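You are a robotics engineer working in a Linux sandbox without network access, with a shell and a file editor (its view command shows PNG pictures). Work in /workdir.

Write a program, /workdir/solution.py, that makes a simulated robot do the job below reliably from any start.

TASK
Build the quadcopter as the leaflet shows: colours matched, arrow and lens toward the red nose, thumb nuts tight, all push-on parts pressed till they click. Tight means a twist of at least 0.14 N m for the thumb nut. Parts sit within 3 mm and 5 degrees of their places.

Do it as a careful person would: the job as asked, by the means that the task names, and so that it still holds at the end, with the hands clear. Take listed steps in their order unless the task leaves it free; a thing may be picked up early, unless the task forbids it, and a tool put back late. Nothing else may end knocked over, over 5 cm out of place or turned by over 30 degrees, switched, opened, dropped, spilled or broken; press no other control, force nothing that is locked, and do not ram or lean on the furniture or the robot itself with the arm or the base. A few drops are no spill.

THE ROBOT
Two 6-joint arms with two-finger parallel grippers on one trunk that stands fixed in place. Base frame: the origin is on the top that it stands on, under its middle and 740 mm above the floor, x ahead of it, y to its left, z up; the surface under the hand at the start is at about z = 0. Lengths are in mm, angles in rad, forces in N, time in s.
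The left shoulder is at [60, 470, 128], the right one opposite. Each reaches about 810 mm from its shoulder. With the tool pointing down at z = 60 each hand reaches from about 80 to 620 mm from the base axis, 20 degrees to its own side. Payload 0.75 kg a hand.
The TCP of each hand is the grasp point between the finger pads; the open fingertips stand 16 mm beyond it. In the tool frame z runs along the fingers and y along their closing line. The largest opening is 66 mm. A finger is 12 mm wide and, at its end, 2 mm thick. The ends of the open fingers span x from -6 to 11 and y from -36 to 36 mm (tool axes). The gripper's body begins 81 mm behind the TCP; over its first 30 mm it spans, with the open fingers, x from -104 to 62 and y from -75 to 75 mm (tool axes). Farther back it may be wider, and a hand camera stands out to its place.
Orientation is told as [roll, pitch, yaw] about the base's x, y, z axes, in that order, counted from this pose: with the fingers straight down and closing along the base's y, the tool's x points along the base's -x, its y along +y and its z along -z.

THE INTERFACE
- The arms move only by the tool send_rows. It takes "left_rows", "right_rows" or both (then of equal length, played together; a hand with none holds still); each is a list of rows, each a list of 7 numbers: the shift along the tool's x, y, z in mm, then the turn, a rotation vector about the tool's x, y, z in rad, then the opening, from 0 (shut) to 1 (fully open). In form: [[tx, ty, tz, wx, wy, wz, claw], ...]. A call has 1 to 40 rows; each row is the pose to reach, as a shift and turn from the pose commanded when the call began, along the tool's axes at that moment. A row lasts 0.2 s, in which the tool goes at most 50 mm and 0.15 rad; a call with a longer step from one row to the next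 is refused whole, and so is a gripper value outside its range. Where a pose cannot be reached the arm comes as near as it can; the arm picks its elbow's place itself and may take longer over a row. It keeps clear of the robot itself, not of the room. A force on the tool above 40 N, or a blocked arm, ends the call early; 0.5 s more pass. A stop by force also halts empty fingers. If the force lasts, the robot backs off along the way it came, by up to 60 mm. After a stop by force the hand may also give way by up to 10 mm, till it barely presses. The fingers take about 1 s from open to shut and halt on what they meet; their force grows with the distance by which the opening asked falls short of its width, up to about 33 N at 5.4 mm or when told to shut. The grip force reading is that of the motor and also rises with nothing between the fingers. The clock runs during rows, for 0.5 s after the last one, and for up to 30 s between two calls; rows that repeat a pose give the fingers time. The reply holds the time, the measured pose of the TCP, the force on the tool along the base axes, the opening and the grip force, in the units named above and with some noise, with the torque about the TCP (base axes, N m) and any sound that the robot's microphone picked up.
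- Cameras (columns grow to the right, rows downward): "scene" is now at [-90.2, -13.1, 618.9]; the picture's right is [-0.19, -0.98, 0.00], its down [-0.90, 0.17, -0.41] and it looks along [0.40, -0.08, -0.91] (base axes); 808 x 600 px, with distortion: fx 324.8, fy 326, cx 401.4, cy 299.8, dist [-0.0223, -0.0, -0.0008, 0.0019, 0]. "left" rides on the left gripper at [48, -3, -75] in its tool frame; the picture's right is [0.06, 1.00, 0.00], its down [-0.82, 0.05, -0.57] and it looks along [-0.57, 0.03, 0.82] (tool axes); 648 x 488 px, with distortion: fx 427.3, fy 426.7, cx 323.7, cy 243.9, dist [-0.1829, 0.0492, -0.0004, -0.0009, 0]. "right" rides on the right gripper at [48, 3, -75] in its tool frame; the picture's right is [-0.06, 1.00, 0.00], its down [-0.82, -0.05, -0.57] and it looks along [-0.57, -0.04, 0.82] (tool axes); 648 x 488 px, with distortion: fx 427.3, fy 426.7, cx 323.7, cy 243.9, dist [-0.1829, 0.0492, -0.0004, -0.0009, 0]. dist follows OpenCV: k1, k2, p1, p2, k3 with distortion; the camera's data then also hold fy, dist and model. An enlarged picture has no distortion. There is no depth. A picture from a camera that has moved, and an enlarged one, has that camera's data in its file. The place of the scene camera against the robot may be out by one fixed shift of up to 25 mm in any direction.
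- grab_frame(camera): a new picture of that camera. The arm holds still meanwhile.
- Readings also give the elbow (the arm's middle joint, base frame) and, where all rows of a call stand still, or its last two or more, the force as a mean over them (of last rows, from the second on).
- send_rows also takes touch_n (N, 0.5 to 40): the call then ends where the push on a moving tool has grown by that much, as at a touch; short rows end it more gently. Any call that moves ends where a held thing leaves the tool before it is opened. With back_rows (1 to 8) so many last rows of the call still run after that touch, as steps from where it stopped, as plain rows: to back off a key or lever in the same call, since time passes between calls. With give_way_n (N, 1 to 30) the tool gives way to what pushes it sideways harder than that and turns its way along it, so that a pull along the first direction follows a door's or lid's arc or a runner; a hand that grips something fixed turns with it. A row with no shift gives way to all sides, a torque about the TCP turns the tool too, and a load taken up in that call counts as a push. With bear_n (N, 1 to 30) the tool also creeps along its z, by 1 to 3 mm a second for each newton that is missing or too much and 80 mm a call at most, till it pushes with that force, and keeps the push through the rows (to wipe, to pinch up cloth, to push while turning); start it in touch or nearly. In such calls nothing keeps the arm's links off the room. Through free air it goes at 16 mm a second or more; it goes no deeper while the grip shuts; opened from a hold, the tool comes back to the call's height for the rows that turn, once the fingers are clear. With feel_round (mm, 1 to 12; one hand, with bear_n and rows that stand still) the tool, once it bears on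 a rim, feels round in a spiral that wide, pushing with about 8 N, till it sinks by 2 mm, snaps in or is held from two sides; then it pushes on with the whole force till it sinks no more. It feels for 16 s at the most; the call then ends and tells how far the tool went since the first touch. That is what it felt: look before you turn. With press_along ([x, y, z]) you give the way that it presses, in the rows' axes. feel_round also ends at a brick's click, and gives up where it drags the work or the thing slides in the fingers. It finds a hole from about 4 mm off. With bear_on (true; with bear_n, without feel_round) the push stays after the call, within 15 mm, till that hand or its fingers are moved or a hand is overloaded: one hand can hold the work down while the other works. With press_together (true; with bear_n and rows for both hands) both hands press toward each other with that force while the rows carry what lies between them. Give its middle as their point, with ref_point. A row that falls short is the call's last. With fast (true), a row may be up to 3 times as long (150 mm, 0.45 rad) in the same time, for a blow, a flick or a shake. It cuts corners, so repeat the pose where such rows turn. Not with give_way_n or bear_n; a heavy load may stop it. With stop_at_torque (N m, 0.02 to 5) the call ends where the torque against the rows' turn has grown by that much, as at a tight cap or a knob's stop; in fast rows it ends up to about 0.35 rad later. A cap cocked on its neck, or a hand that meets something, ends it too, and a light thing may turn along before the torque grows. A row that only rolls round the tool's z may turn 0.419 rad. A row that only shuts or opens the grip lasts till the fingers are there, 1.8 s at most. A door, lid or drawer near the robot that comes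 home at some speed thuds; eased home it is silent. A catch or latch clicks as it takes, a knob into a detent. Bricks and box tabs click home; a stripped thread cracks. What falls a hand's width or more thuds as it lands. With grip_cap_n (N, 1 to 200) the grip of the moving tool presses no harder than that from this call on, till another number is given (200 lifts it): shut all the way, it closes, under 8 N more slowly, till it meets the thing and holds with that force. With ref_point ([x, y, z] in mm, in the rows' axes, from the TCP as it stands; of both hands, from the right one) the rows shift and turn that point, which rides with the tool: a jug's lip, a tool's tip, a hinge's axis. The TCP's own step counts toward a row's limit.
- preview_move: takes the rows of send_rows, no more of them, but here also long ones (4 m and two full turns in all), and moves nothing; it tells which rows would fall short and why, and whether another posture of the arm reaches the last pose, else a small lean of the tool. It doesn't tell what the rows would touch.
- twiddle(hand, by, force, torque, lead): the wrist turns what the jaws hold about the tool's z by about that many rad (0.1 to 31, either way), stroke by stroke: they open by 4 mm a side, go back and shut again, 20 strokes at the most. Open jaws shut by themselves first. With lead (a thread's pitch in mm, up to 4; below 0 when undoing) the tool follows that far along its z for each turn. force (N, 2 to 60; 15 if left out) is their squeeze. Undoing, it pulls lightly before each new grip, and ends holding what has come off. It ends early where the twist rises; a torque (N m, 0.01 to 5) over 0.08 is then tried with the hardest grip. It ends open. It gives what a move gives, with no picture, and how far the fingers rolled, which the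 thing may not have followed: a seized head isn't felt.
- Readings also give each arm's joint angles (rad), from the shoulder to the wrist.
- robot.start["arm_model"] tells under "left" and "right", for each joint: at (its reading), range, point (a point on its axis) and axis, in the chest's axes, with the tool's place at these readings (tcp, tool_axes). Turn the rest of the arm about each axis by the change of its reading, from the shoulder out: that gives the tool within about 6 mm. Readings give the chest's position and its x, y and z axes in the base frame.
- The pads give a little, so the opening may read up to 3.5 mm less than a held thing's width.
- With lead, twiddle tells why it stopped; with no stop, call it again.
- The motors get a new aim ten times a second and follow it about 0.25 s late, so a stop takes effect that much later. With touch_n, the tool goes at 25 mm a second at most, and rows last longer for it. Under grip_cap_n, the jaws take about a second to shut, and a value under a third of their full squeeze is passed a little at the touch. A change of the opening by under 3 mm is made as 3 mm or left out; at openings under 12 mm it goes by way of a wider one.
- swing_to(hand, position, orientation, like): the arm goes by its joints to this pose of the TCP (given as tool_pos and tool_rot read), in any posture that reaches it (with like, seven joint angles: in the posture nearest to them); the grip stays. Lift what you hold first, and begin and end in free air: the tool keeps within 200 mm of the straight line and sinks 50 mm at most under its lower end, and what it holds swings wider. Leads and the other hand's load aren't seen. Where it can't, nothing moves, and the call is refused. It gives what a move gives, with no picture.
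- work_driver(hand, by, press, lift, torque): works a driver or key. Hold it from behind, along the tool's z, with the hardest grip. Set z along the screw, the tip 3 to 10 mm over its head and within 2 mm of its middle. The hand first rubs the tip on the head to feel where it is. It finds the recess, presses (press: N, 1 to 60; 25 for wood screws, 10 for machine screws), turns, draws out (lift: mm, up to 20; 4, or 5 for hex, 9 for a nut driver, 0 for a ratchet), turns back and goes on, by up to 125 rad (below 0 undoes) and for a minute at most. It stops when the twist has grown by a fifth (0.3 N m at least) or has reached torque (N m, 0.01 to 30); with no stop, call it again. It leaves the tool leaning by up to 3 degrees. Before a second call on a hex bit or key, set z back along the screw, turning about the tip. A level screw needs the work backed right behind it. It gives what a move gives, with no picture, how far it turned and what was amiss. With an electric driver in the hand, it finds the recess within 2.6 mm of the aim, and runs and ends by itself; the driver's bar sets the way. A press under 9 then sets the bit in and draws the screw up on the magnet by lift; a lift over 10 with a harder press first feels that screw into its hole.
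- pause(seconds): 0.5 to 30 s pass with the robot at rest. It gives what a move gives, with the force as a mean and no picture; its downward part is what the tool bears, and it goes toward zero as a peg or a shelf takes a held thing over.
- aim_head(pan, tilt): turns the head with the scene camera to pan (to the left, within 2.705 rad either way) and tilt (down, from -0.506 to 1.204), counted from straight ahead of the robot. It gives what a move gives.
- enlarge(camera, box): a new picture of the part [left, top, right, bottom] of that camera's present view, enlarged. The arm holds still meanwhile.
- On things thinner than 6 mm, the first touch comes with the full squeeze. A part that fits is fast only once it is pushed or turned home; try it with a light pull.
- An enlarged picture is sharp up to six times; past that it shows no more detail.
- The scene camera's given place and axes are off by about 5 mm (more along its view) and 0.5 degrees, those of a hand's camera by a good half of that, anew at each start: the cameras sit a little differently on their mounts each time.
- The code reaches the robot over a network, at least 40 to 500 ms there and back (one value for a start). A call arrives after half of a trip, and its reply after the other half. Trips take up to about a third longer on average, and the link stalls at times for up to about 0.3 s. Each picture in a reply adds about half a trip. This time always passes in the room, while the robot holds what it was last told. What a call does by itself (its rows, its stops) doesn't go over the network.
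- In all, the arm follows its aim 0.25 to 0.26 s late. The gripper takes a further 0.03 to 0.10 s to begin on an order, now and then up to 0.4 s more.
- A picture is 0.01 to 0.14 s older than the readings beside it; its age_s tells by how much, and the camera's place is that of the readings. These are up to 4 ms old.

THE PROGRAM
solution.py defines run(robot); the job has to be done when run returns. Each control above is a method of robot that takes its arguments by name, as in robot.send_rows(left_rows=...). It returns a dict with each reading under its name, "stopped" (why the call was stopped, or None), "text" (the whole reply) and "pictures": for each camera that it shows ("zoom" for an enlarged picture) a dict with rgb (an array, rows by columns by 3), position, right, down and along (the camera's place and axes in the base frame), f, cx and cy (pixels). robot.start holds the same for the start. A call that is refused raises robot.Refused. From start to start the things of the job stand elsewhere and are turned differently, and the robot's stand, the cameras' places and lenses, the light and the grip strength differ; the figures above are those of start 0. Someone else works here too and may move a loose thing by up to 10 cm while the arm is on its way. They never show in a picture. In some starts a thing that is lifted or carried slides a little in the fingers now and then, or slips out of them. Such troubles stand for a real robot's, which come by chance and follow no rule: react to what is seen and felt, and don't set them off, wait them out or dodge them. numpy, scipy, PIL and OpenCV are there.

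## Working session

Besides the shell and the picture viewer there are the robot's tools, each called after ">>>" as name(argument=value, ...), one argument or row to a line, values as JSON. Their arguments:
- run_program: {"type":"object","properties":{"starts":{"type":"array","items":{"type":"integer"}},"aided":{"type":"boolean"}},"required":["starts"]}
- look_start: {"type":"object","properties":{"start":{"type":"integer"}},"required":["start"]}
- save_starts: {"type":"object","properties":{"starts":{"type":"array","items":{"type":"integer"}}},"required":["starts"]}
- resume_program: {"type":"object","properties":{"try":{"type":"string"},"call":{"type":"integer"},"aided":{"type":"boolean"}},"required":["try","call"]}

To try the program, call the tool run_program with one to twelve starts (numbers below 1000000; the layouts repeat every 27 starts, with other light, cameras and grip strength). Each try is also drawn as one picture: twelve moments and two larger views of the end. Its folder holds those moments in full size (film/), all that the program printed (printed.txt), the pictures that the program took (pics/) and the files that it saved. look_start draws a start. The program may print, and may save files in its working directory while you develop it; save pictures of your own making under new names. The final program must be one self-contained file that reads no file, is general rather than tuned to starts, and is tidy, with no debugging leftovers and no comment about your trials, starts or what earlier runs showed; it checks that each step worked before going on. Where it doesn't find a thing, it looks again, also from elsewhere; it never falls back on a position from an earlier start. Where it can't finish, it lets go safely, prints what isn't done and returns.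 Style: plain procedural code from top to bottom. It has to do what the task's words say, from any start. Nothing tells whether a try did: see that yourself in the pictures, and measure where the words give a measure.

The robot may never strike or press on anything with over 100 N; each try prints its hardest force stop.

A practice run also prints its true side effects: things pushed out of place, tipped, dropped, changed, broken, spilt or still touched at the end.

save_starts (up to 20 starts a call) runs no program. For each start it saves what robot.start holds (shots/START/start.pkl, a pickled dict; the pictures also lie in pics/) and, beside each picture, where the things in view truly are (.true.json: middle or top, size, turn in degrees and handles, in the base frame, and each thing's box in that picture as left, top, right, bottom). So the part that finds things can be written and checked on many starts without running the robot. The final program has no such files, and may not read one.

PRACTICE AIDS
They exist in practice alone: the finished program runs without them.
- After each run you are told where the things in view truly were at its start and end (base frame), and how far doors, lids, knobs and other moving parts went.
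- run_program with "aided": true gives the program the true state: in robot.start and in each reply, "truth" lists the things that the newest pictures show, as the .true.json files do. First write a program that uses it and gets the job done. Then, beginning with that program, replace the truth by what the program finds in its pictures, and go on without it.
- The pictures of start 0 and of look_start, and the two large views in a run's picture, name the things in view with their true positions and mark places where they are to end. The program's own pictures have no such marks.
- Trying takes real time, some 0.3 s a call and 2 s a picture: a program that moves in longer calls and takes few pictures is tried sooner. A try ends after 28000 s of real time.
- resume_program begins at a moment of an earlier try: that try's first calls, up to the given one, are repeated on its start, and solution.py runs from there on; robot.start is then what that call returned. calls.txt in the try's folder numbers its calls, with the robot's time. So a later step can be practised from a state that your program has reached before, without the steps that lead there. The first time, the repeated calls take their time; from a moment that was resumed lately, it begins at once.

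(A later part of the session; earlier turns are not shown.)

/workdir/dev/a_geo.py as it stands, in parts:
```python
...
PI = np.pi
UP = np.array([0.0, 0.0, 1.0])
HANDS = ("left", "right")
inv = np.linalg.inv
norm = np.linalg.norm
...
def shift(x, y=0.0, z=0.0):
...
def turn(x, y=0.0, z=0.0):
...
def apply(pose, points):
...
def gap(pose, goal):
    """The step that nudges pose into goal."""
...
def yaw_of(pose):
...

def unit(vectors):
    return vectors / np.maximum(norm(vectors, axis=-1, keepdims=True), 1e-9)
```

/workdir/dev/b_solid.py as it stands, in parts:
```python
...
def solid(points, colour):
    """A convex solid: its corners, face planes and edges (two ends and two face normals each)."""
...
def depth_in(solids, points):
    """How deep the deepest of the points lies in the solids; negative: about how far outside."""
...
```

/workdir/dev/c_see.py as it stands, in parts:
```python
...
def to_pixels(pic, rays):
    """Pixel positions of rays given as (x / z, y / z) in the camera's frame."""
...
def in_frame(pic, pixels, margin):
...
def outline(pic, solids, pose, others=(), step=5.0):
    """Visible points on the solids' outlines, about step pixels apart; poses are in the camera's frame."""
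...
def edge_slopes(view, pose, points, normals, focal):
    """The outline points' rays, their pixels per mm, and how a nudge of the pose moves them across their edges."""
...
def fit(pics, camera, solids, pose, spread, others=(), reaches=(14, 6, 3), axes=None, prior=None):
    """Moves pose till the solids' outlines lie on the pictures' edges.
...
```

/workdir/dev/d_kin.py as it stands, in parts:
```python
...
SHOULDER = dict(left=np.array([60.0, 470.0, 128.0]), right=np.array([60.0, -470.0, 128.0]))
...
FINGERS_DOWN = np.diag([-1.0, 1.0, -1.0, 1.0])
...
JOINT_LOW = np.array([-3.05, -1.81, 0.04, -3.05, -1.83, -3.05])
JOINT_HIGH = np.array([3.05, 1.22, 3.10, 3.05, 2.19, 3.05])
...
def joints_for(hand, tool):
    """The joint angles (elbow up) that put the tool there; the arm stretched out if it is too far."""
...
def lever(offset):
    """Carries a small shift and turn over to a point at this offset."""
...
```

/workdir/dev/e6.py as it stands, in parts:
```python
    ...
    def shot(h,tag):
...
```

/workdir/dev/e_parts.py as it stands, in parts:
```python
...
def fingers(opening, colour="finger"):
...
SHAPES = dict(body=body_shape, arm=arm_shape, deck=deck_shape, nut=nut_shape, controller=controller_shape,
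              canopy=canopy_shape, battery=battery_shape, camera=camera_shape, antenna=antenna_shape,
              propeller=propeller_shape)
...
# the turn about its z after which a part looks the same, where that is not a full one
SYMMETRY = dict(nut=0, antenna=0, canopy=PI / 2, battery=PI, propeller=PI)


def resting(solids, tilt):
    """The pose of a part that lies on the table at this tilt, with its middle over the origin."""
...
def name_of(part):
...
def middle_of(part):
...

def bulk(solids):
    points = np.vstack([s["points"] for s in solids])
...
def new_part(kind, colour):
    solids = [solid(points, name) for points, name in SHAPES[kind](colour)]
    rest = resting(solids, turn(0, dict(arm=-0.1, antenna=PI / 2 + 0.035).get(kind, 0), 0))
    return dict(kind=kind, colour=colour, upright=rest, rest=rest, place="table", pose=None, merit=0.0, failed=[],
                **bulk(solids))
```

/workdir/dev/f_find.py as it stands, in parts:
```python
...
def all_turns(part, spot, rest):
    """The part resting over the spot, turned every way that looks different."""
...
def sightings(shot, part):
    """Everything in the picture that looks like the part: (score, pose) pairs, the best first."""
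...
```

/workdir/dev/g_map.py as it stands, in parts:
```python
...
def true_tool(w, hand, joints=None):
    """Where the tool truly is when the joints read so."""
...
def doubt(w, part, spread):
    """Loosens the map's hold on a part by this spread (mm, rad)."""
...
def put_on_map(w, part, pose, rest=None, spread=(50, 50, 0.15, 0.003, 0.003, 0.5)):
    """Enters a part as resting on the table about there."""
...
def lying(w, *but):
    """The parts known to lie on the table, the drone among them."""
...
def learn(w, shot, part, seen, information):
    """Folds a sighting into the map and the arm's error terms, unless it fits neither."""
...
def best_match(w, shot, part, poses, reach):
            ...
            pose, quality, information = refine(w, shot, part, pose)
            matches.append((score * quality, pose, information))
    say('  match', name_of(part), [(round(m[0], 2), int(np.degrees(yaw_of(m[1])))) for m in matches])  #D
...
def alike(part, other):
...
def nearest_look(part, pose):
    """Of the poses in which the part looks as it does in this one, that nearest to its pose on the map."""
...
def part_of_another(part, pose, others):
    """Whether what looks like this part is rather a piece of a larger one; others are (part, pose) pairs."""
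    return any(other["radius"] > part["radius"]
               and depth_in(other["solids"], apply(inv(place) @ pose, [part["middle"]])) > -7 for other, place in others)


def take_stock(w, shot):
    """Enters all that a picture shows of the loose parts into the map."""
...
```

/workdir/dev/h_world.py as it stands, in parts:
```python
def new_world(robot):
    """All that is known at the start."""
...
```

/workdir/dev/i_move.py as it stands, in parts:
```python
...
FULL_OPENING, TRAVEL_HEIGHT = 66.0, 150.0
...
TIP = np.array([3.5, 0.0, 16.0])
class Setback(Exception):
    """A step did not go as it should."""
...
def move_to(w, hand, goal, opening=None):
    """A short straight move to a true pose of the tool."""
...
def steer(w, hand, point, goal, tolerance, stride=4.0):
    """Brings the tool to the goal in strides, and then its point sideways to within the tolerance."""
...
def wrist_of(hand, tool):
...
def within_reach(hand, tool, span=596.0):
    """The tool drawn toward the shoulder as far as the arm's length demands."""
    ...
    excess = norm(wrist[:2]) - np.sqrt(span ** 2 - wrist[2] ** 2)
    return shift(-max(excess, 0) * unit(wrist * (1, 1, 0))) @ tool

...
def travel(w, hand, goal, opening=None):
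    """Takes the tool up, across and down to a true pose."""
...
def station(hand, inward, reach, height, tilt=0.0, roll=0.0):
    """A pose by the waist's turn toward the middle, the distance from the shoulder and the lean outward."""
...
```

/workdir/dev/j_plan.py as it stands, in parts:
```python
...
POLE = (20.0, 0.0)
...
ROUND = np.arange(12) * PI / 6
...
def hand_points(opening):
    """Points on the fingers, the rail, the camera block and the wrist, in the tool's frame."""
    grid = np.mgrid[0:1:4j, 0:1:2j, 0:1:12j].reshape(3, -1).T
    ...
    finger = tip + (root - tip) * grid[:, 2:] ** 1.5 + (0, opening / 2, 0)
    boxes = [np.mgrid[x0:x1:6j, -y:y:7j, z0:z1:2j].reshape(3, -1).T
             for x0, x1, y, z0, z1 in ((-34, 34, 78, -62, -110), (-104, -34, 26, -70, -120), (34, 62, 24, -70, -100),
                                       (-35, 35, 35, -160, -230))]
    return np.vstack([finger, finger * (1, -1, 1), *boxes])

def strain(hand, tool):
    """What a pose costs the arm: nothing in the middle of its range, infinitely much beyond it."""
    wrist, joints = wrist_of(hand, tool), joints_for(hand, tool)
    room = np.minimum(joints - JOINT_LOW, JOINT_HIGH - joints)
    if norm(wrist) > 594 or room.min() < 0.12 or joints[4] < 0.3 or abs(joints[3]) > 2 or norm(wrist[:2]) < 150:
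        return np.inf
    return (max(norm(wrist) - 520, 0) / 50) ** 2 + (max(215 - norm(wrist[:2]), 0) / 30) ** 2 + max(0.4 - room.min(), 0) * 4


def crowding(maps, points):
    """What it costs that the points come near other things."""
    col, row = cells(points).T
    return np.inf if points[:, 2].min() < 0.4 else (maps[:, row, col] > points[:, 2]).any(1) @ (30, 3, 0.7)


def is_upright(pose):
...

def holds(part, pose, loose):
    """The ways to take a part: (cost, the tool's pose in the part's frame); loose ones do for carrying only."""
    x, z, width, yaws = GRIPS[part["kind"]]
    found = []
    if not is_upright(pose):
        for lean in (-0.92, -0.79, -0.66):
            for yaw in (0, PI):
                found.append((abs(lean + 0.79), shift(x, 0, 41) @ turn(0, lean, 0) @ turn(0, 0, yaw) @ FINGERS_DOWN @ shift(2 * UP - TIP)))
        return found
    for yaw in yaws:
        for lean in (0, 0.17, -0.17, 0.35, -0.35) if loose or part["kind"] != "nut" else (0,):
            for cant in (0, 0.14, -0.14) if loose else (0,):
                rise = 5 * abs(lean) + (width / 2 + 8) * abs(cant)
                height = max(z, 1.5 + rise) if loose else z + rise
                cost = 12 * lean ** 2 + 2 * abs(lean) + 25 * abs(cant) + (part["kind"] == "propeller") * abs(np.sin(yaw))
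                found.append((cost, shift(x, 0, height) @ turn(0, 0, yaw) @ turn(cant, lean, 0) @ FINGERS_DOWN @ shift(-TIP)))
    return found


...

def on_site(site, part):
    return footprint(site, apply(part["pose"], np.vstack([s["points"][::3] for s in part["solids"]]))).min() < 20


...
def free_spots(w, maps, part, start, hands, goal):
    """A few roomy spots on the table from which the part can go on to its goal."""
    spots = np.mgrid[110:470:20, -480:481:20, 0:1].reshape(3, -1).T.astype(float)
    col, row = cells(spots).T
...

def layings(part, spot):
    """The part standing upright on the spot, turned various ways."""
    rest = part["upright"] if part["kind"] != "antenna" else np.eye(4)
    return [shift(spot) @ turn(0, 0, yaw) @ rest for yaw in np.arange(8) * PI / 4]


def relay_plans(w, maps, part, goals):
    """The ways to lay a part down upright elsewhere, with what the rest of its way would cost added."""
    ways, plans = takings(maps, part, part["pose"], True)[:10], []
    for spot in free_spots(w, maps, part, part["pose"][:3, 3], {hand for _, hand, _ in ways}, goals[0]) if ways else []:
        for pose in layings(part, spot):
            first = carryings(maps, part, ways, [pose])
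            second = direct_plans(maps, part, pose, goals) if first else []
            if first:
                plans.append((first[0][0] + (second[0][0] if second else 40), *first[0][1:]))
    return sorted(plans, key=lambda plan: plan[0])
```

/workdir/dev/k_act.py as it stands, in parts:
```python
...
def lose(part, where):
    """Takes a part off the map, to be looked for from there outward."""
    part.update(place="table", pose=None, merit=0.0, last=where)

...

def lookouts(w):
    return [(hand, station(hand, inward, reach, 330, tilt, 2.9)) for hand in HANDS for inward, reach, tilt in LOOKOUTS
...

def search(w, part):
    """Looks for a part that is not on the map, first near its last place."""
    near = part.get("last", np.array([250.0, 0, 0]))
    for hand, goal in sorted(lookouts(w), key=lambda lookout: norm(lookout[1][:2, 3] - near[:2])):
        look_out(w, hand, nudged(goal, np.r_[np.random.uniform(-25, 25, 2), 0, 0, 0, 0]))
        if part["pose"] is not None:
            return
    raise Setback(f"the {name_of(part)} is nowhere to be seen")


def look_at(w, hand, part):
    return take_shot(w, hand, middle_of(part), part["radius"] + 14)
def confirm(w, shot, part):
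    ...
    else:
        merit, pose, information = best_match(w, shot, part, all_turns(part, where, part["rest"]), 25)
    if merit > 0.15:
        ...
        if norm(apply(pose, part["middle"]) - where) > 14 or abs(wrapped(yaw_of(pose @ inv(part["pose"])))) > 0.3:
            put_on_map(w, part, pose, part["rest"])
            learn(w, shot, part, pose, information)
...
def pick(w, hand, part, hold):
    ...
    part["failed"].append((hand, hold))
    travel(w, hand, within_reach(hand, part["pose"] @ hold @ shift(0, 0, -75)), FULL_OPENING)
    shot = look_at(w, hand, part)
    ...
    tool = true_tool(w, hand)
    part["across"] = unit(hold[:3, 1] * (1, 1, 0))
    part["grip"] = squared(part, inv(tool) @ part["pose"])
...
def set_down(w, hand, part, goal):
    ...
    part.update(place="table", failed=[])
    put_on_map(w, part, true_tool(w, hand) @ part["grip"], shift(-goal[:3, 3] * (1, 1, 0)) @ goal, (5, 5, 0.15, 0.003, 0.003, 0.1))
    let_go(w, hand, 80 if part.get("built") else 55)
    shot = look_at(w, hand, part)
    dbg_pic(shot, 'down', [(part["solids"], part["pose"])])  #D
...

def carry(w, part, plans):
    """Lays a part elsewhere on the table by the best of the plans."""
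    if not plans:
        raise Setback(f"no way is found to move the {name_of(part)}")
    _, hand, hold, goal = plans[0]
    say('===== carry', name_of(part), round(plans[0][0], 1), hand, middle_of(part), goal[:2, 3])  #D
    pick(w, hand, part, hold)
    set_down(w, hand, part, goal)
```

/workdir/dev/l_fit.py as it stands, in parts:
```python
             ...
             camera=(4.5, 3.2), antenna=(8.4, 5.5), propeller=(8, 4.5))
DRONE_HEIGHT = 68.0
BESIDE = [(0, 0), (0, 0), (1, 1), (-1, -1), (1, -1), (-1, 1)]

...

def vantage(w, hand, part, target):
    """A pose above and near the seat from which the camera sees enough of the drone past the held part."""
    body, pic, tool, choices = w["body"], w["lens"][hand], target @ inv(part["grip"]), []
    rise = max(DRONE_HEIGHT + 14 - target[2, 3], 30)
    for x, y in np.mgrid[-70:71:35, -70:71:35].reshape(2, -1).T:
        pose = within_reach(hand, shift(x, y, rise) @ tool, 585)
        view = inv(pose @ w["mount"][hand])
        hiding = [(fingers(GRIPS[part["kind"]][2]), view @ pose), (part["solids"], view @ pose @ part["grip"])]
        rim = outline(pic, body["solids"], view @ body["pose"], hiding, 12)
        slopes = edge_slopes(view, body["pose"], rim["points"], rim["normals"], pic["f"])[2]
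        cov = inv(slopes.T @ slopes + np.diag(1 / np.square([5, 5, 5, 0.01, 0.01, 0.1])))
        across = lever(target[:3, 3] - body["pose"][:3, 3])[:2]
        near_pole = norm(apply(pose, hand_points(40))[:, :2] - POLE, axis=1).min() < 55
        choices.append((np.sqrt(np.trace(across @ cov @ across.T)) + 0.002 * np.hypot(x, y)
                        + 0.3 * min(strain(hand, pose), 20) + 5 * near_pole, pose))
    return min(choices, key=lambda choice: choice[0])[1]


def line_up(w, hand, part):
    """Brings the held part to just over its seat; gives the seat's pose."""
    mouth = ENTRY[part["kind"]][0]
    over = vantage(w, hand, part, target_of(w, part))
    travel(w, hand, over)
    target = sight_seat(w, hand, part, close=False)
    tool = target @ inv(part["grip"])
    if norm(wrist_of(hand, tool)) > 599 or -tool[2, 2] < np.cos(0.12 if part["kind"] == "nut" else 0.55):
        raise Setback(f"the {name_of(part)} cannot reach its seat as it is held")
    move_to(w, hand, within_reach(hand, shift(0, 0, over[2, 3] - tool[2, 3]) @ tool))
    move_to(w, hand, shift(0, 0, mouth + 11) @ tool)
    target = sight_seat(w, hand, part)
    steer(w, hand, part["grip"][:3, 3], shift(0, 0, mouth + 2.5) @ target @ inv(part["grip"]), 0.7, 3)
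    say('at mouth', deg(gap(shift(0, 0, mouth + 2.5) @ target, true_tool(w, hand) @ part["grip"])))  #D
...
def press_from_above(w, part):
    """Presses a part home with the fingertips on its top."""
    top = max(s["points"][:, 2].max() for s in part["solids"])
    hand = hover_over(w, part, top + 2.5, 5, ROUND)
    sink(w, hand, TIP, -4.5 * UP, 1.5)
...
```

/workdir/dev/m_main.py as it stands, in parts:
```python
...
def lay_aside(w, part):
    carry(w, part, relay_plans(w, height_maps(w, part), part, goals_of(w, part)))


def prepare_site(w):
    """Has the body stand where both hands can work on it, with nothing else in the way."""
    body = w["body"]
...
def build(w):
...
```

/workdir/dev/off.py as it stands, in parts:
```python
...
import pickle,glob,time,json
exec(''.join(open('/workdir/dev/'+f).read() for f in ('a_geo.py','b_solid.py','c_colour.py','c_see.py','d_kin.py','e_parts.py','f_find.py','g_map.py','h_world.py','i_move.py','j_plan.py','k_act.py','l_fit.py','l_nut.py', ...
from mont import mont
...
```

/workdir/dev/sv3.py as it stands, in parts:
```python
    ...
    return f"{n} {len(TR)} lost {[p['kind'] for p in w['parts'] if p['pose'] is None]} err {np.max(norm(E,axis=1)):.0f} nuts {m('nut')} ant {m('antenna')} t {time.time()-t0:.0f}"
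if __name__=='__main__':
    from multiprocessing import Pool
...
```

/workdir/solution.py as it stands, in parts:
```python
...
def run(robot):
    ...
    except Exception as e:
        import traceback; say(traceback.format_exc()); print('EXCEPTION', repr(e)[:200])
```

```bash
cd /workdir/dev; python - <<'E'
import re
def sub(f,a,b,n=1):
    s=open(f).read(); assert s.count(a)>=1,(f,a); open(f,'w').write(s.replace(a,b) if n==0 else s.replace(a,b,n))
# A. blotting
s=open('h_world.py').read()+open('g_map.py').read()
f='g_map.py' if 'def take_stock' in open('g_map.py').read() else 'h_world.py'
s=open(f).read(); a=s.index('def take_stock'); b=s.index('def new_world')
s=s[:a]+'''def blot_out(shot, part):
    """Hides a part that is accounted for, so that its neighbours stand out by themselves."""
    for s in part["solids"]:
        seen = apply(inv(shot["camera"]) @ part["pose"], s["points"])
        pixels = to_pixels(shot["pics"][0], np.clip(seen[:, :2] / np.maximum(seen[:, 2:], 1), -1.3, 1.3))
        hull = cv2.convexHull(pixels.round().astype(np.int32))
        cv2.fillConvexPoly(shot["hidden"], hull, 1)
        cv2.polylines(shot["hidden"], [hull], True, 1, 3)


def likely_sightings(shot, part):
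    """The sightings of a part that its outline bears out: (merit, pose in the camera, information), the best first."""
    found = []
    for score, pose in sightings(shot, part):
        if score > 0.3:
            pose, quality, _, information = fit(shot["pics"][:1], shot["camera"], part["solids"], pose,
                                                [15, 15, 15, 0.08, 0.08, 0.2], [(shot["jaws"], shot["tool"])], (10, 5, 3))
            if score * quality > (0.33 if part["kind"] == "nut" else 0.24):
                found.append((score * quality, inv(shot["camera"]) @ pose, information))
    return sorted(found, key=lambda sighting: -sighting[0])


def take_stock(w, shot):
    """Enters all that a picture shows of the loose parts into the map, the largest first."""
    loose = sorted((part for part in w["parts"] if part["place"] == "table" and not part.get("built")),
                   key=lambda part: -part["radius"])
    matched = []
    if w["body"].get("built"):
        blot_out(shot, w["body"])
    for sample in [part for k, part in enumerate(loose) if not any(alike(part, other) for other in loose[:k])]:
        for merit, seen, information in likely_sightings(shot, sample):
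            pose = shot["camera"] @ seen
            twins = [part for part in loose if alike(part, sample) and not any(part is other for other in matched)]
            if not twins or part_of_another(sample, pose, lying(w)):
                continue
            part = min(twins, key=lambda twin: np.inf if twin["pose"] is None else norm(twin["pose"][:2, 3] - pose[:2, 3]))
            if part["pose"] is None or not learn(w, shot, part, nearest_look(part, pose), information):
                if part["pose"] is None or norm(middle_of(part) - apply(pose, part["middle"])) > 18:
                    part = min(twins, key=lambda twin: twin["merit"])
                if merit < part["merit"]:
                    continue
                put_on_map(w, part, pose)
                learn(w, shot, part, pose, information)
            part["merit"] = max(part["merit"], merit)
            matched.append(part)
            blot_out(shot, part)
    for part in lying(w):
        if part_of_another(part, part["pose"], matched) and not part.get("built"):
            part.update(pose=None, merit=0.0)


'''+s[b:]
s=s.replace('''    """Whether what looks like this part is rather a piece of a larger one; others are (part, pose) pairs."""
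    return any(other["radius"] > part["radius"]
               and depth_in(other["solids"], apply(inv(place) @ pose, [part["middle"]])) > -7 for other, place in others)''','''    """Whether what looks like this part is rather a piece of a larger one."""
    return any(other["radius"] > part["radius"]
               and depth_in(other["solids"], apply(inv(other["pose"]) @ pose, [part["middle"]])) > -6 for other in others)''')
open(f,'w').write(s)
E
grep -n "def blobs" *.py; python sv3.py '../runs/044*/log.pkl' '../runs/012*/log.pkl'
```

```text
f_find.py:77:def blobs(shot, colour):
012_start0 16 lost [] err 5 nuts [0.73, 0.67, 0.74, 0.63] ant [0.92] t 14
012_start1 16 lost [] err 6 nuts [0.69, 0.59, 0.6, 0.54] ant [0.88] t 13
012_start2 17 lost [] err 5 nuts [0.5, 0.74, 0.57, 0.71] ant [0.79] t 13
012_start3 19 lost [] err 4 nuts [0.63, 0.64, 0.62, 0.49] ant [0.82] t 13
012_start4 16 lost [] err 6 nuts [0.67, 0.57, 0.68, 0.6] ant [0.74] t 13
012_start7 19 lost [] err 4 nuts [0.62, 0.64, 0.63, 0.61] ant [0.78] t 12
044_start28 19 lost [] err 7 nuts [0.57, 0.63, 0.52, 0.62] ant [0.94] t 13
044_start29 16 lost [] err 5 nuts [0.54, 0.7, 0.65, 0.64] ant [0.76] t 13
044_start30 19 lost [] err 4 nuts [0.62, 0.66, 0.67, 0.62] ant [0.78] t 13
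044_start31 19 lost [] err 7 nuts [0.7, 0.72, 0.65, 0.69] ant [0.72] t 13
044_start32 18 lost [] err 12 nuts [0.73, 0.67, 0.67, 0.62] ant [0.77] t 14
044_start33 17 lost [] err 2 nuts [0.49, 0.65, 0.61, 0.65] ant [0.88] t 12
044_start35 16 lost [] err 6 nuts [0.63, 0.62, 0.55, 0.47] ant [0.89] t 11
044_start36 19 lost [] err 4 nuts [0.73, 0.48, 0.74, 0.77] ant [0.74] t 11
044_start38 16 lost [] err 8 nuts [0.48, 0.66, 0.54, 0.58] ant [0.79] t 11
044_start39 16 lost [] err 10 nuts [0.46, 0.67, 0.57, 0.54] ant [0.91] t 10
044_start41 18 lost ['antenna'] err 140 nuts [0.5, 0.64, 0.71, 0.65] ant [0.0] t 12
044_start42 19 lost [] err 7 nuts [0.69, 0.63, 0.67, 0.68] ant [0.84] t 11Traceback (most recent call last):
  File "<stdin>", line 7, in <module>
ValueError: substring not found
```

```bash
cd /workdir/dev; mkdir -p old/src043; cp [a-m]_*.py old/src043/; grep -n "^def " g_map.py h_world.py | cut -c1-60 | tr '\n' ' '; cat a_geo.py b_solid.py c_colour.py c_see.py d_kin.py e_parts.py f_find.py g_map.py h_world.py i_move.py j_plan.py k_act.py l_fit.py l_nut.py m_main.py > src.py; wc src.py
cat > mk.sh <<'E'
#!/bin/bash
# dev build: mk.sh main.py [resume checkpoint]
cd /workdir/dev
cat src.py dbg.py > ../solution.py
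echo "RESUME = '$2'" >> ../solution.py
cat $1 >> ../solution.py
cat >> ../solution.py <<'E2'
_run = run
def run(robot):
    try: _run(robot)
    except Exception as e:
        import traceback; say(traceback.format_exc()); print('EXCEPTION', repr(e)[:200])
E2
python -m py_compile ../solution.py && rm -rf ../__pycache__
E
rm [a-m]_*.py; sed -i "s/^exec(''.join(open('\/workdir\/dev\/'+f).read() for f in .*/exec(open('\/workdir\/dev\/src.py').read()+open('\/workdir\/dev\/dbg.py').read())/" off.py; head -4 off.py
cat > ed.py <<'E'
F='/workdir/dev/src.py'
def sub(a,b,n=1):
    s=open(F).read(); assert s.count(a)==n or (n==0 and a in s),(s.count(a),a); open(F,'w').write(s.replace(a,b))
def func(name,new):
    """replace a top-level function by new text"""
    import re
    s=open(F).read(); a=s.index('\ndef '+name+'(')+1; m=re.search(r'\n\n\n(?=\S)',s[a:]); b=a+m.start() if m else len(s)
    open(F,'w').write(s[:a]+new.strip('\n')+s[b:] if new.strip() else s[:a]+s[b+3:])
def show(*names):
    import re
    s=open(F).read()
    for name in names:
        a=s.index('\ndef '+name+'(')+1; m=re.search(r'\n\n\n(?=\S)',s[a:]); print(s[a:a+m.start()] if m else s[a:]); print()
if __name__=='__main__':
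    import sys; show(*sys.argv[1:])
E
```

```text
g_map.py:11:def tool_reading(w, hand): g_map.py:17:def joint_reading(w, hand): g_map.py:21:def fading(w, hand, joints): g_map.py:25:def true_tool(w, hand, joints=None): g_map.py:35:def error_slopes(hand, joints): g_map.py:42:def reading_for(w, hand, tool): g_map.py:51:def doubt(w, part, spread): g_map.py:56:def put_on_map(w, part, pose, rest=None, spread= g_map.py:66:def lying(w, *but): g_map.py:71:def surprise(w, shot, part, seen): g_map.py:80:def learn(w, shot, part, seen, information): g_map.py:103:def camera_pose(raw): g_map.py:109:def find_mount(w, hand, raw): g_map.py:117:def take_shot(w, hand, zoom_on=None, span=45.0) g_map.py:142:def in_the_way(w, shot, part, pose): g_map.py:152:def in_view(shot, point, margin=15): g_map.py:160:def refine(w, shot, part, pose, spread=(8, 8, 5 g_map.py:172:def observe(w, shot, part, reach=0.0): g_map.py:185:def best_match(w, shot, part, poses, reach): g_map.py:198:def alike(part, other): g_map.py:202:def nearest_look(part, pose): g_map.py:209:def part_of_another(part, pose, others): g_map.py:215:def take_stock(w, shot): h_world.py:1:def new_world(robot):  1982 12575 95933 src.py
import sys; sys.path.insert(0,"/workdir/dev")
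import pickle,glob,time,json
exec(open('/workdir/dev/src.py').read()+open('/workdir/dev/dbg.py').read())
from mont import mont
```

```bash
cd /workdir/dev; python - <<'E'
from ed import *
func('take_stock','''def blot_out(shot, part):
    """Hides a part that is accounted for, so that its neighbours stand out by themselves."""
    for s in part["solids"]:
        seen = apply(inv(shot["camera"]) @ part["pose"], s["points"])
        pixels = to_pixels(shot["pics"][0], np.clip(seen[:, :2] / np.maximum(seen[:, 2:], 1), -1.3, 1.3))
        hull = cv2.convexHull(pixels.round().astype(np.int32))
        cv2.fillConvexPoly(shot["hidden"], hull, 1)
        cv2.polylines(shot["hidden"], [hull], True, 1, 3)


def likely_sightings(shot, part):
    """The sightings of a part that its outline bears out: (merit, pose in the camera, information), the best first."""
    found = []
    for score, pose in sightings(shot, part):
        if score > 0.3:
            pose, quality, _, information = fit(shot["pics"][:1], shot["camera"], part["solids"], pose,
                                                [15, 15, 15, 0.08, 0.08, 0.2], [(shot["jaws"], shot["tool"])], (10, 5, 3))
            if score * quality > (0.33 if part["kind"] == "nut" else 0.24):
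                found.append((score * quality, inv(shot["camera"]) @ pose, information))
    return sorted(found, key=lambda sighting: -sighting[0])


def take_stock(w, shot):
    """Enters all that a picture shows of the loose parts into the map, the largest first."""
    loose = sorted((part for part in w["parts"] if part["place"] == "table" and not part.get("built")),
                   key=lambda part: -part["radius"])
    matched = []
    if w["body"].get("built"):
        blot_out(shot, w["body"])
    for sample in [part for k, part in enumerate(loose) if not any(alike(part, other) for other in loose[:k])]:
        for merit, seen, information in likely_sightings(shot, sample):
            pose = shot["camera"] @ seen
            twins = [part for part in loose if alike(part, sample) and not any(part is other for other in matched)]
            if not twins or part_of_another(sample, pose, lying(w)):
                continue
            part = min(twins, key=lambda twin: np.inf if twin["pose"] is None else norm(twin["pose"][:2, 3] - pose[:2, 3]))
            if part["pose"] is None or not learn(w, shot, part, nearest_look(part, pose), information):
                if part["pose"] is None or norm(middle_of(part) - apply(pose, part["middle"])) > 18:
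                    part = min(twins, key=lambda twin: twin["merit"])
                if merit < part["merit"]:
                    continue
                put_on_map(w, part, pose)
                learn(w, shot, part, pose, information)
            part["merit"] = max(part["merit"], merit)
            matched.append(part)
            blot_out(shot, part)
    for part in lying(w):
        if part_of_another(part, part["pose"], matched) and not part.get("built"):
            part.update(pose=None, merit=0.0)
''')
func('part_of_another','''def part_of_another(part, pose, others):
    """Whether what looks like this part is rather a piece of a larger one."""
    return any(other["radius"] > part["radius"]
               and depth_in(other["solids"], apply(inv(other["pose"]) @ pose, [part["middle"]])) > -6 for other in others)
''')
E
python sv3.py '../runs/044*/log.pkl' '../runs/012*/log.pkl'
```

```text
012_start0 16 lost [] err 4 nuts [0.72, 0.63, 0.67, 0.72] ant [0.92] t 14
012_start1 16 lost [] err 6 nuts [0.66, 0.59, 0.66, 0.59] ant [0.88] t 15
012_start2 17 lost [] err 5 nuts [0.55, 0.69, 0.57, 0.72] ant [0.79] t 15
012_start3 19 lost [] err 5 nuts [0.63, 0.64, 0.59, 0.57] ant [0.82] t 13
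012_start4 16 lost [] err 6 nuts [0.68, 0.63, 0.64, 0.6] ant [0.73] t 13
012_start7 19 lost [] err 4 nuts [0.64, 0.62, 0.67, 0.62] ant [0.78] t 13
044_start28 19 lost [] err 6 nuts [0.63, 0.56, 0.64, 0.51] ant [0.95] t 14
044_start29 16 lost [] err 5 nuts [0.58, 0.63, 0.6, 0.65] ant [0.76] t 13
044_start30 19 lost [] err 4 nuts [0.62, 0.62, 0.66, 0.63] ant [0.76] t 13
044_start31 19 lost [] err 6 nuts [0.7, 0.73, 0.66, 0.63] ant [0.72] t 13
044_start32 18 lost [] err 13 nuts [0.75, 0.68, 0.68, 0.57] ant [0.79] t 14
044_start33 17 lost [] err 2 nuts [0.5, 0.67, 0.62, 0.65] ant [0.9] t 12
044_start35 16 lost [] err 6 nuts [0.65, 0.63, 0.56, 0.48] ant [0.88] t 13
044_start36 19 lost [] err 3 nuts [0.49, 0.72, 0.75, 0.78] ant [0.73] t 13
044_start38 16 lost [] err 10 nuts [0.66, 0.49, 0.52, 0.53] ant [0.79] t 13
044_start39 16 lost [] err 10 nuts [0.44, 0.54, 0.63, 0.57] ant [0.91] t 12
044_start41 18 lost [] err 7 nuts [0.52, 0.68, 0.75, 0.64] ant [0.56] t 15
044_start42 19 lost [] err 6 nuts [0.67, 0.64, 0.66, 0.67] ant [0.84] t 11
```

```bash
cd /workdir/dev; grep "^def " src.py | cut -d'(' -f1 | sort | uniq -d; grep -c "^def " src.py; python - <<'E'
from ed import *
# B. lost parts are looked for at once
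sub('''    part.update(place="table", pose=None, merit=0.0, last=where)''','''    part.update(place="table", pose=None, merit=0.0, last=where, sought=False)''')
sub('''place="table", pose=None, merit=0.0, failed=[],
                **bulk(solids))''','''place="table", pose=None, merit=0.0, failed=[],
                last=np.array([250.0, 0, 0]), sought=False, **bulk(solids))''')
func('search','''def search(w, part):
    """Looks for a part that is not on the map, first near its last place."""
    part["sought"] = True
    for hand, goal in sorted(lookouts(w), key=lambda lookout: norm(lookout[1][:2, 3] - part["last"][:2])):
        _, inward, reach, tilt = LOOKOUTS_PLACEHOLDER
''')
func('lookouts','''def lookouts(w, scatter=0.0):
    """The poses from which the free hands overlook the table; scatter varies them."""
    return [(hand, station(hand, inward + 0.08 * a, reach + 25 * b, 330 - 40 * abs(a), tilt, 2.85))
            for hand in HANDS if not w["held"][hand] for inward, reach, tilt in LOOKOUTS
            for a, b in [scatter * np.random.uniform(-1, 1, 2)]]
''')
func('search','''def search(w, part):
    """Looks for a part that is not on the map, first near its last place."""
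    part["sought"] = True
    for hand, goal in sorted(lookouts(w, 1.0), key=lambda lookout: norm(lookout[1][:2, 3] - part["last"][:2])):
        look_out(w, hand, goal)
        if part["pose"] is not None:
            return
    raise Setback(f"the {name_of(part)} is nowhere to be seen")
''')
sub('''    prepare_site(w)
    part = on_seat(w, kind, corner)''','''    for part in w["parts"]:
        if part["place"] == "table" and part["pose"] is None and not part["sought"]:
            search(w, part)
    prepare_site(w)
    part = on_seat(w, kind, corner)''')
# C. vantage
func('vantage','''def vantage(w, hand, part, target):
    """A pose above and near the seat from which the camera sees enough of the drone past the held part."""
    body, pic, tool, choices = w["body"], w["lens"][hand], target @ inv(part["grip"]), []
    rise, maps = max(top_of(body) + 18 - target[2, 3], 30), height_maps(w)
    for x, y in np.mgrid[-70:71:35, -70:71:35].reshape(2, -1).T:
        pose = within_reach(hand, shift(x * level(tool[:3, 0]) + y * level(tool[:3, 1]) + rise * UP) @ tool, 585)
        view = inv(pose @ w["mount"][hand])
        hiding = [(fingers(GRIPS[part["kind"]][2]), view @ pose), (part["solids"], view @ pose @ part["grip"])]
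        rim = outline(pic, body["solids"], view @ body["pose"], hiding, 12)
        inside = in_frame(pic, to_pixels(pic, rim["rays"]), 40)
        slopes = edge_slopes(view, body["pose"], rim["points"][inside], rim["normals"][inside], pic["f"])[2]
        cov = inv(slopes.T @ slopes + np.diag(1 / np.square([5, 5, 5, 0.02, 0.02, 0.1])))
        across = lever(target[:3, 3] - body["pose"][:3, 3])[:2]
        error = np.sqrt(np.trace(across @ cov @ across.T) + cov[5, 5] * min(part["radius"], 50) ** 2)
        choices.append((error + 0.002 * np.hypot(x, y) + 0.3 * min(pose_cost(maps, hand, pose, hand_points(40)), 20), pose))
    return min(choices, key=lambda choice: choice[0])[1]


def sight_closely(w, hand, part, target, height):
    """Looks at the seat from this height over it; the deck, which hides the drone, goes a little aside for that."""
    tool = target @ inv(part["grip"])
    if part["kind"] == "deck":
        move_to(w, hand, shift(0, 0, 24) @ tool)
        move_to(w, hand, shift(30 * level(tool[:3, 0]) + 24 * UP) @ tool)
    elif height:
        move_to(w, hand, shift(0, 0, height) @ tool)
    return sight_seat(w, hand, part)
''')
sub('''    move_to(w, hand, shift(0, 0, mouth + 11) @ tool)
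    target = sight_seat(w, hand, part)
''','''    target = sight_closely(w, hand, part, target, mouth + 11)
''')
sub('''        target = sight_seat(w, hand, part)
        steer(w, hand, part["grip"][:3, 3], target @ shift(0, 0, min(height, mouth) + 2.5) @ inv(part["grip"]), 0.8, 3)''',
'''        target = sight_closely(w, hand, part, target, None)
        start = mouth if part["kind"] == "deck" else min(height, mouth)
        steer(w, hand, part["grip"][:3, 3], target @ shift(0, 0, start + 2.5) @ inv(part["grip"]), 0.8, 3)''')
sub('DRONE_HEIGHT = 68.0\n','')
sub('''def unit(vectors):
    return vectors / np.maximum(norm(vectors, axis=-1, keepdims=True), 1e-9)
''','''def unit(vectors):
    return vectors / np.maximum(norm(vectors, axis=-1, keepdims=True), 1e-9)


def level(vector):
    return unit(vector * (1, 1, 0))
''')
sub('unit(wrist * (1, 1, 0))','level(wrist)')
sub('unit(hold[:3, 1] * (1, 1, 0))','level(hold[:3, 1])')
sub('''def bulk(solids):''','''def top_of(part):
    return max(s["points"][:, 2].max() for s in part["solids"])


def bulk(solids):''')
sub('''    top = max(s["points"][:, 2].max() for s in part["solids"])
    hand = hover_over(w, part, top + 2.5, 5, ROUND)''','''    hand = hover_over(w, part, top_of(part) + 2.5, 5, ROUND)''')
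# D. confirm
sub('''def best_match(w, shot, part, poses, reach):
    """Of these poses, each shifted by up to reach mm, the one that looks most like the part: merit, pose, information."""''',
'''def best_match(w, shot, part, poses, reach, favoured=None):
    """Of these poses, each shifted by up to reach mm, the one that looks most like the part: merit, pose, information.

    A match that is turned like the favoured pose wins a close call.
    """''')
sub('''            matches.append((score * quality, pose, information))''','''            as_expected = favoured is not None and norm(gap(pose, favoured)[3:]) < 0.3
            matches.append((score * quality * (1.2 if as_expected else 1), pose, information))''')
sub('''best_match(w, shot, part, all_turns(part, where, part["rest"]), 25)''','''best_match(w, shot, part, all_turns(part, where, part["rest"]), 25, part["pose"])''')
sub('''def look_at(w, hand, part):''','''def overlook(w, hand, part, tool):
    """A pose drawn back from the tool's at a part, and aside where there is room, so that the camera sees all of it."""
    back = within_reach(hand, tool @ shift(0, 0, -75))
    aside = within_reach(hand, shift(min(0.6 * part["radius"], 50) * level(tool[:3, 0])) @ back, 590)
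    return aside if pose_cost(height_maps(w), hand, aside, hand_points(FULL_OPENING)) < 4 else back


def look_at(w, hand, part):''')
sub('''travel(w, hand, within_reach(hand, part["pose"] @ hold @ shift(0, 0, -75)), FULL_OPENING)''','''travel(w, hand, overlook(w, hand, part, part["pose"] @ hold), FULL_OPENING)''')
sub('''    let_go(w, hand, 80 if part.get("built") else 55)
''','''    let_go(w, hand, 55)
    move_to(w, hand, overlook(w, hand, part, tool), FULL_OPENING)
''')
# E
sub('np.mgrid[110:470:20, -480:481:20, 0:1]','np.mgrid[110:470:20, -400:401:20, 0:1]')
# G
func('strain','''def strain(hand, tool):
    """What a pose costs the arm: nothing in the middle of its range, infinitely much beyond it."""
    wrist, joints = wrist_of(hand, tool), joints_for(hand, tool)
    room, reach = np.minimum(joints - JOINT_LOW, JOINT_HIGH - joints), norm(wrist[:2])
    to_pole = POLE - SHOULDER[hand][:2]
    past_pole = norm(to_pole - wrist[:2] * np.clip(to_pole @ wrist[:2] / reach ** 2, 0, 1))
    if norm(wrist) > 594 or room.min() < 0.12 or joints[4] < 0.3 or abs(joints[3]) > 2 or reach < 178 or past_pole < 90:
        return np.inf
    return ((max(norm(wrist) - 520, 0) / 50) ** 2 + (max(230 - reach, 0) / 30) ** 2 + (max(130 - past_pole, 0) / 20) ** 2
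            + max(0.4 - room.min(), 0) * 4)
''')
sub('''    """Points on the fingers, the rail, the camera block and the wrist, in the tool's frame."""''','''    """Points on the fingers, and on the rail, camera block and wrist as they sweep on the approach, in the tool's frame."""''')
sub('''np.mgrid[x0:x1:6j, -y:y:7j, z0:z1:2j]''','''np.mgrid[x0:x1:6j, -y:y:7j, z0:z1:3j]''')
sub('''((-34, 34, 78, -62, -110), (-104, -34, 26, -70, -120), (34, 62, 24, -70, -100),
                                       (-35, 35, 35, -160, -230))''','''((-34, 34, 78, -62, -185), (-104, -34, 26, -70, -195), (34, 62, 24, -70, -175),
                                       (-35, 35, 35, -160, -305))''')
func('crowding','''def crowding(maps, points):
    """What it costs that the points come near other things."""
    col, row = cells(points).T
    touching, close, near = (maps[:, row, col] > points[:, 2]).any(1)
    return np.inf if touching or points[:, 2].min() < 0.4 else 3 * close + 0.7 * near
''')
# F
func('holds','''def holds(part, pose, loose):
    """The ways to take a part: (cost, the tool's pose in the part's frame); loose ones do for carrying only."""
    x, z, width, yaws = GRIPS[part["kind"]]
    found = []
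    if not is_upright(pose):
        for cost, lean in [(0, -0.79), (0.1, -0.92), (0.1, -0.66)] + [(1, -1.6), (1.5, -1.3), (1.5, -1.9)] * loose:
            for yaw in (0, PI):
                found.append((cost, shift(x, 0, 41) @ turn(0, lean, 0) @ turn(0, 0, yaw) @ FINGERS_DOWN @ shift(2 * UP - TIP)))
        return found
    for yaw in yaws:
        for lean in (0, 0.17, -0.17, 0.35, -0.35) if loose or part["kind"] != "nut" else (0,):
            for cant in (0, 0.14, -0.14) if loose else (0,):
                rise = 5 * abs(lean) + (width / 2 + 8) * abs(cant)
                height = max(z, 1.5 + rise) if loose else z + rise
                cost = 12 * lean ** 2 + 2 * abs(lean) + 25 * abs(cant) + (part["kind"] == "propeller") * abs(np.sin(yaw))
                found.append((cost, shift(x, 0, height) @ turn(0, 0, yaw) @ turn(cant, lean, 0) @ FINGERS_DOWN @ shift(-TIP)))
    return found
''')
func('layings','''def layings(part, spot):
    """The part on the spot, turned various ways: upright, and also as it lay if that was otherwise."""
    rests = [part["upright"]] + [part["rest"]] * (not is_upright(part["rest"]))
    return [shift(spot) @ turn(0, 0, yaw) @ rest for rest in rests for yaw in np.arange(8) * PI / 4]


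def onward_cost(maps, part, pose, goals):
    """What it will cost to bring a part on from this pose to its seat."""
    plans = direct_plans(maps, part, pose, goals) if is_upright(pose) else takings(maps, part, pose, False)
    return (plans[0][0] if plans else 40) + 15 * (not is_upright(pose))
''')
func('relay_plans','''def relay_plans(w, maps, part, goals):
    """The ways to lay a part down elsewhere, with what the rest of its way would cost added."""
    ways, plans = takings(maps, part, part["pose"], True)[:12], []
    for spot in free_spots(w, maps, part, part["pose"][:3, 3], {hand for _, hand, _ in ways}, goals[0]) if ways else []:
        for pose in layings(part, spot):
            for cost, *plan in carryings(maps, part, ways, [pose])[:1]:
                plans.append((cost + onward_cost(maps, part, pose, goals), *plan))
    return sorted(plans, key=lambda plan: plan[0])
''')
sub('''    rest = resting(solids, turn(0, dict(arm=-0.1, antenna=PI / 2 + 0.035).get(kind, 0), 0))
    return dict(kind=kind, colour=colour, upright=rest, rest=rest,''','''    upright = resting(solids, turn(0, -0.1 * (kind == "arm"), 0))
    usual = resting(solids, turn(0, PI / 2 + 0.035, 0)) if kind == "antenna" else upright
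    return dict(kind=kind, colour=colour, upright=upright, rest=usual,''')
E
grep -n '"upright"\]' src.py; python ed.py new_part put_on_map sightings
```

```text
181
660:    part["rest"] = part["upright"] if rest is None else rest
1313:    rests = [part["upright"]] + [part["rest"]] * (not is_upright(part["rest"]))
1347:    merit, pose, information = best_match(w, shot, body, all_turns(body, body["last"], body["upright"]), 140)
def new_part(kind, colour):
    solids = [solid(points, name) for points, name in SHAPES[kind](colour)]
    upright = resting(solids, turn(0, -0.1 * (kind == "arm"), 0))
    usual = resting(solids, turn(0, PI / 2 + 0.035, 0)) if kind == "antenna" else upright
    return dict(kind=kind, colour=colour, upright=upright, rest=usual, place="table", pose=None, merit=0.0, failed=[],
                last=np.array([250.0, 0, 0]), sought=False, **bulk(solids))

def put_on_map(w, part, pose, rest=None, spread=(50, 50, 0.15, 0.003, 0.003, 0.5)):
    """Enters a part as resting on the table about there."""
    part["rest"] = part["upright"] if rest is None else rest
    middle = apply(pose, part["middle"])
    flat = turn(0, 0, yaw_of(pose @ inv(part["rest"]))) @ part["rest"]
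    part["pose"] = shift((middle - apply(flat, part["middle"])) * (1, 1, 0)) @ flat
    w["cov"][part["slot"]] = w["cov"][:, part["slot"]] = 0
    doubt(w, part, spread)

def sightings(shot, part):
    """Everything in the picture that looks like the part: (score, pose) pairs, the best first."""
    low, high = AREAS[part["kind"]]
    found = []
    for spot, area in blobs(shot, part["colour"]):
        if low < area < high:
            anchor = apply(part["rest"], (52, 0, 0)) * (1, 1, 0) if part["kind"] == "body" else np.zeros(3)
            poses = all_turns(part, spot, shift(-anchor) @ part["rest"])
            found.append(scan(shot, part, poses, 0.5 * part["radius"] + 4)[0])
    found.sort(key=lambda result: -result[0])
    return [(score, pose) for k, (score, pose) in enumerate(found)
            if all(norm(apply(pose, part["middle"]) - apply(other, part["middle"])) > 15 for _, other in found[:k])]
```

```bash
cd /workdir/dev; python - <<'E'
from ed import *
func('new_part','''def new_part(kind, colour):
    solids = [solid(points, name) for points, name in SHAPES[kind](colour)]
    rests = [resting(solids, turn(0, tilt, 0)) for tilt in TILTS.get(kind, [0.0])]
    return dict(kind=kind, colour=colour, rests=rests, rest=rests[-1], place="table", pose=None, merit=0.0, failed=[],
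                last=np.array([250.0, 0, 0]), sought=False, **bulk(solids))
''')
sub('''SYMMETRY = dict(''','''SYMMETRY_ = dict(''')
sub('''SYMMETRY_ = dict(nut=0, antenna=0, canopy=PI / 2, battery=PI, propeller=PI)
''','''SYMMETRY = dict(nut=0, antenna=0, canopy=PI / 2, battery=PI, propeller=PI)
# the tilts at which a part rests on the table, the upright one first
TILTS = dict(arm=[-0.1], antenna=[0.0, PI / 2 + 0.035])
''')
func('put_on_map','''def put_on_map(w, part, pose, spread=(50, 50, 0.15, 0.003, 0.003, 0.5)):
    """Enters a part as resting on the table about there."""
    part["rest"] = max(part["rests"], key=lambda rest: rest[2, :3] @ pose[2, :3])
    middle = apply(pose, part["middle"])
    flat = turn(0, 0, yaw_of(pose @ inv(part["rest"]))) @ part["rest"]
    part["pose"] = shift((middle - apply(flat, part["middle"])) * (1, 1, 0)) @ flat
    w["cov"][part["slot"]] = w["cov"][:, part["slot"]] = 0
    doubt(w, part, spread)
''')
sub('''            anchor = apply(part["rest"], (52, 0, 0)) * (1, 1, 0) if part["kind"] == "body" else np.zeros(3)
            poses = all_turns(part, spot, shift(-anchor) @ part["rest"])''','''            anchor = apply(part["rest"], (52, 0, 0)) * (1, 1, 0) if part["kind"] == "body" else np.zeros(3)
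            poses = [pose for rest in part["rests"] for pose in all_turns(part, spot, shift(-anchor) @ rest)]''')
sub('''[part["upright"]] + [part["rest"]] *''','''part["rests"][:1] + [part["rest"]] *''')
sub('''all_turns(body, body["last"], body["upright"])''','''all_turns(body, body["last"], body["rest"])''')
sub('''put_on_map(w, part, pose, part["rest"])''','''put_on_map(w, part, pose)''')
sub('''put_on_map(w, part, true_tool(w, hand) @ part["grip"], shift(-goal[:3, 3] * (1, 1, 0)) @ goal, (5, 5, 0.15, 0.003, 0.003, 0.1))''','''put_on_map(w, part, true_tool(w, hand) @ part["grip"], (5, 5, 0.15, 0.003, 0.003, 0.1))''')
E
grep -n "put_on_map" src.py; python sv3.py '../runs/044*/log.pkl' '../runs/012*/log.pkl' | cut -c1-110
```

```text
659:def put_on_map(w, part, pose, spread=(50, 50, 0.15, 0.003, 0.003, 0.5)):
863:                put_on_map(w, part, pose)
1350:        put_on_map(w, body, pose)
1416:            put_on_map(w, part, pose)
1515:    put_on_map(w, part, true_tool(w, hand) @ part["grip"], (5, 5, 0.15, 0.003, 0.003, 0.1))
1589:    put_on_map(w, body, best_match(w, shot, body, turned, 25)[1], spread=(3, 3, 0.15, 0.003, 0.003, 0.03))
1748:        put_on_map(w, part, body["pose"] @ seat, spread=(2, 2, 2, 0.05, 0.05, 0.05))
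012_start0 16 lost [] err 4 nuts [0.72, 0.63, 0.68, 0.72] ant [0.93] t 15
012_start1 16 lost [] err 6 nuts [0.66, 0.59, 0.66, 0.59] ant [0.88] t 14
012_start2 17 lost [] err 5 nuts [0.55, 0.67, 0.57, 0.72] ant [0.79] t 14
012_start3 19 lost [] err 4 nuts [0.63, 0.65, 0.6, 0.51] ant [0.77] t 14
012_start4 16 lost [] err 6 nuts [0.68, 0.63, 0.65, 0.6] ant [0.72] t 13
012_start7 19 lost [] err 4 nuts [0.64, 0.61, 0.64, 0.61] ant [0.78] t 13
044_start28 19 lost [] err 6 nuts [0.63, 0.57, 0.64, 0.51] ant [0.94] t 15
044_start29 16 lost [] err 4 nuts [0.56, 0.64, 0.61, 0.65] ant [0.76] t 13
044_start30 19 lost [] err 4 nuts [0.63, 0.62, 0.65, 0.64] ant [0.75] t 14
044_start31 19 lost [] err 6 nuts [0.71, 0.73, 0.69, 0.64] ant [0.75] t 14
044_start32 18 lost [] err 13 nuts [0.74, 0.68, 0.68, 0.57] ant [0.78] t 14
044_start33 17 lost [] err 2 nuts [0.51, 0.67, 0.62, 0.65] ant [0.9] t 13
044_start35 16 lost [] err 6 nuts [0.63, 0.63, 0.55, 0.48] ant [0.89] t 13
044_start36 19 lost [] err 4 nuts [0.72, 0.47, 0.75, 0.77] ant [0.73] t 13
044_start38 16 lost [] err 10 nuts [0.66, 0.49, 0.52, 0.54] ant [0.79] t 13
044_start39 16 lost [] err 10 nuts [0.44, 0.54, 0.63, 0.57] ant [0.92] t 12
044_start41 18 lost [] err 7 nuts [0.47, 0.68, 0.75, 0.64] ant [0.56] t 15
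044_start42 19 lost [] err 6 nuts [0.67, 0.64, 0.66, 0.68] ant [0.84] t 12
```

```bash
cd /workdir/dev; python - <<'E'
from ed import *
func('carry','''def carry(w, part, plans):
    """Lays a part elsewhere on the table by the best of the plans; with none, it makes room around the part."""
    if not plans:
        neighbours = [other for other in lying(w, part, w["body"]) if apart(part, other) < 45]
        options = [(relay_plans(w, height_maps(w, other), other, goals_of(w, other)), other)
                   for other in sorted(neighbours, key=lambda other: apart(part, other))[:3]]
        plans, part = next((option for option in options if option[0]), ([], part))
    if not plans:
        raise Setback(f"no way is found to move the {name_of(part)}")
    _, hand, hold, goal = plans[0]
    say('===== carry', name_of(part), round(plans[0][0], 1), hand, middle_of(part), goal[:2, 3])  #D
    pick(w, hand, part, hold)
    set_down(w, hand, part, goal)
''')
sub('''def on_site(site, part):
    return footprint(site, apply(part["pose"], np.vstack([s["points"][::3] for s in part["solids"]]))).min() < 20
''','''def corners_of(part):
    return apply(part["pose"], np.vstack([s["points"][::3] for s in part["solids"]]))


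def apart(part, other):
    return norm(corners_of(part)[:, None, :2] - corners_of(other)[None, :, :2], axis=2).min()


def on_site(site, part):
    return footprint(site, corners_of(part)).min() < 20
''')
E
cat > ps.py <<'E'
# planning dry run: ps.py [n perturbed per layout]
import sys
exec(open('/workdir/dev/off.py').read())
LOG=[]
def say(*a): LOG.append(' '.join(str(np.round(x,1) if isinstance(x,(float,np.floating,np.ndarray)) else x) for x in a))
def checkpoint(*a): pass
def pick(w,hand,part,hold):
    part['failed'].append((hand,hold)); part['grip']=inv(hold); part.update(pose=None,place='hand')
def set_down(w,hand,part,goal):
    part.update(place='table',failed=[]); put_on_map(w,part,goal)
def put_on(w,kind,corner):
    hand,part=fetch(w,kind,corner); part.update(place='drone',seat=part['ideal'],fast=True); rebuild_drone(w)
    if kind=='nut' and w['jig']: w['body']['pose']=w['body']['pose']@turn(0,0,np.random.uniform(-.15,0))@shift(*np.random.uniform(-4,4,2))
def recover(w): pass
def print(*a): pass
class R: Refused=KeyError
def work(job):
    f,seed=job; w=pickle.load(open(f,'rb')); w.update(robot=R,surveyed=True,jig=seed>0); LOG.clear(); np.random.seed(seed); t0=time.time()
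    if seed:
        for part in w['parts']:
            for _ in range(30):
                old=part['pose']; c=shift(middle_of(part)*(1,1,0)); d=np.random.uniform(-1,1,2)*(70 if np.random.rand()<.15 else 10)
                part['pose']=shift(*d)@c@turn(0,0,np.random.uniform(-3,3) if part['kind']!='arm' else np.random.uniform(-.3,.3))@inv(c)@old
                m=height_maps(w,part); col,row=cells(np.vstack([apply(part['pose'],s['points']) for s in part['solids']])).T
                if not m[1][row,col].any() and min(norm(middle_of(part)[:2]-SHOULDER[h][:2]) for h in HANDS)<630 and middle_of(part)[0]>40: break
                part['pose']=old
    build(w)
    ok=all(is_done(w,*s) for s in STEPS)
    big=[l[6:60] for l in LOG if l.startswith('=====') and float([x for x in l.split() if x.replace('.','').isdigit() and '.' in x][0])>9]
    return f"{f[7:-4]} s{seed} {'ok' if ok else 'FAIL'} carries {sum('= carry' in l for l in LOG)} t {time.time()-t0:.0f} {sorted(set(l for l in LOG if 'SETBACK' in l))} {big}"
if __name__=='__main__':
    from multiprocessing import Pool
    import builtins
    cv2.setNumThreads(1)
    jobs=[(f,s) for s in range(int(sys.argv[1]),int(sys.argv[2])) for f in sorted(glob.glob('/tmp/w_'+(sys.argv[3] if len(sys.argv)>3 else '')+'*.pkl'))]
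    if len(jobs)==1: builtins.print(work(jobs[0])); builtins.print('\n'.join(LOG))
    else:
        for r in Pool(2).imap(work,jobs): builtins.print(r[:330],flush=True)
E
python ps.py 0 1
```

```text
012_start0 s0 ok carries 4 t 4 [] []
012_start1 s0 ok carries 4 t 4 [] []
012_start2 s0 ok carries 3 t 4 [] []
012_start3 s0 ok carries 2 t 4 [] []
012_start4 s0 ok carries 8 t 7 [] ['carry antenna 16.5 left [586.9 275.9   7.6] [433.8 243']
012_start7 s0 ok carries 5 t 7 [] []
044_start28 s0 ok carries 4 t 5 [] []
044_start29 s0 ok carries 3 t 4 [] []
044_start30 s0 ok carries 2 t 4 [] []
044_start31 s0 ok carries 8 t 7 [] ['carry antenna 16.5 left [588.3 275.6   7.6] [433.8 243']
044_start32 s0 ok carries 3 t 3 [] []
044_start33 s0 ok carries 4 t 6 [] []
044_start35 s0 ok carries 1 t 4 [] []
044_start36 s0 ok carries 5 t 5 [] ['carry antenna 16.5 left [105.1  80.1   7.6] [133. 160.']
044_start38 s0 ok carries 4 t 5 [] []
044_start39 s0 ok carries 4 t 5 [] ['carry antenna 16.2 left [290.8 488.6   7.7] [310. 377.']
044_start41 s0 ok carries 5 t 6 [] []
044_start42 s0 ok carries 5 t 5 [] ['carry antenna 17.2 left [129.2  57.4   7.7] [ 93.8 123']
```

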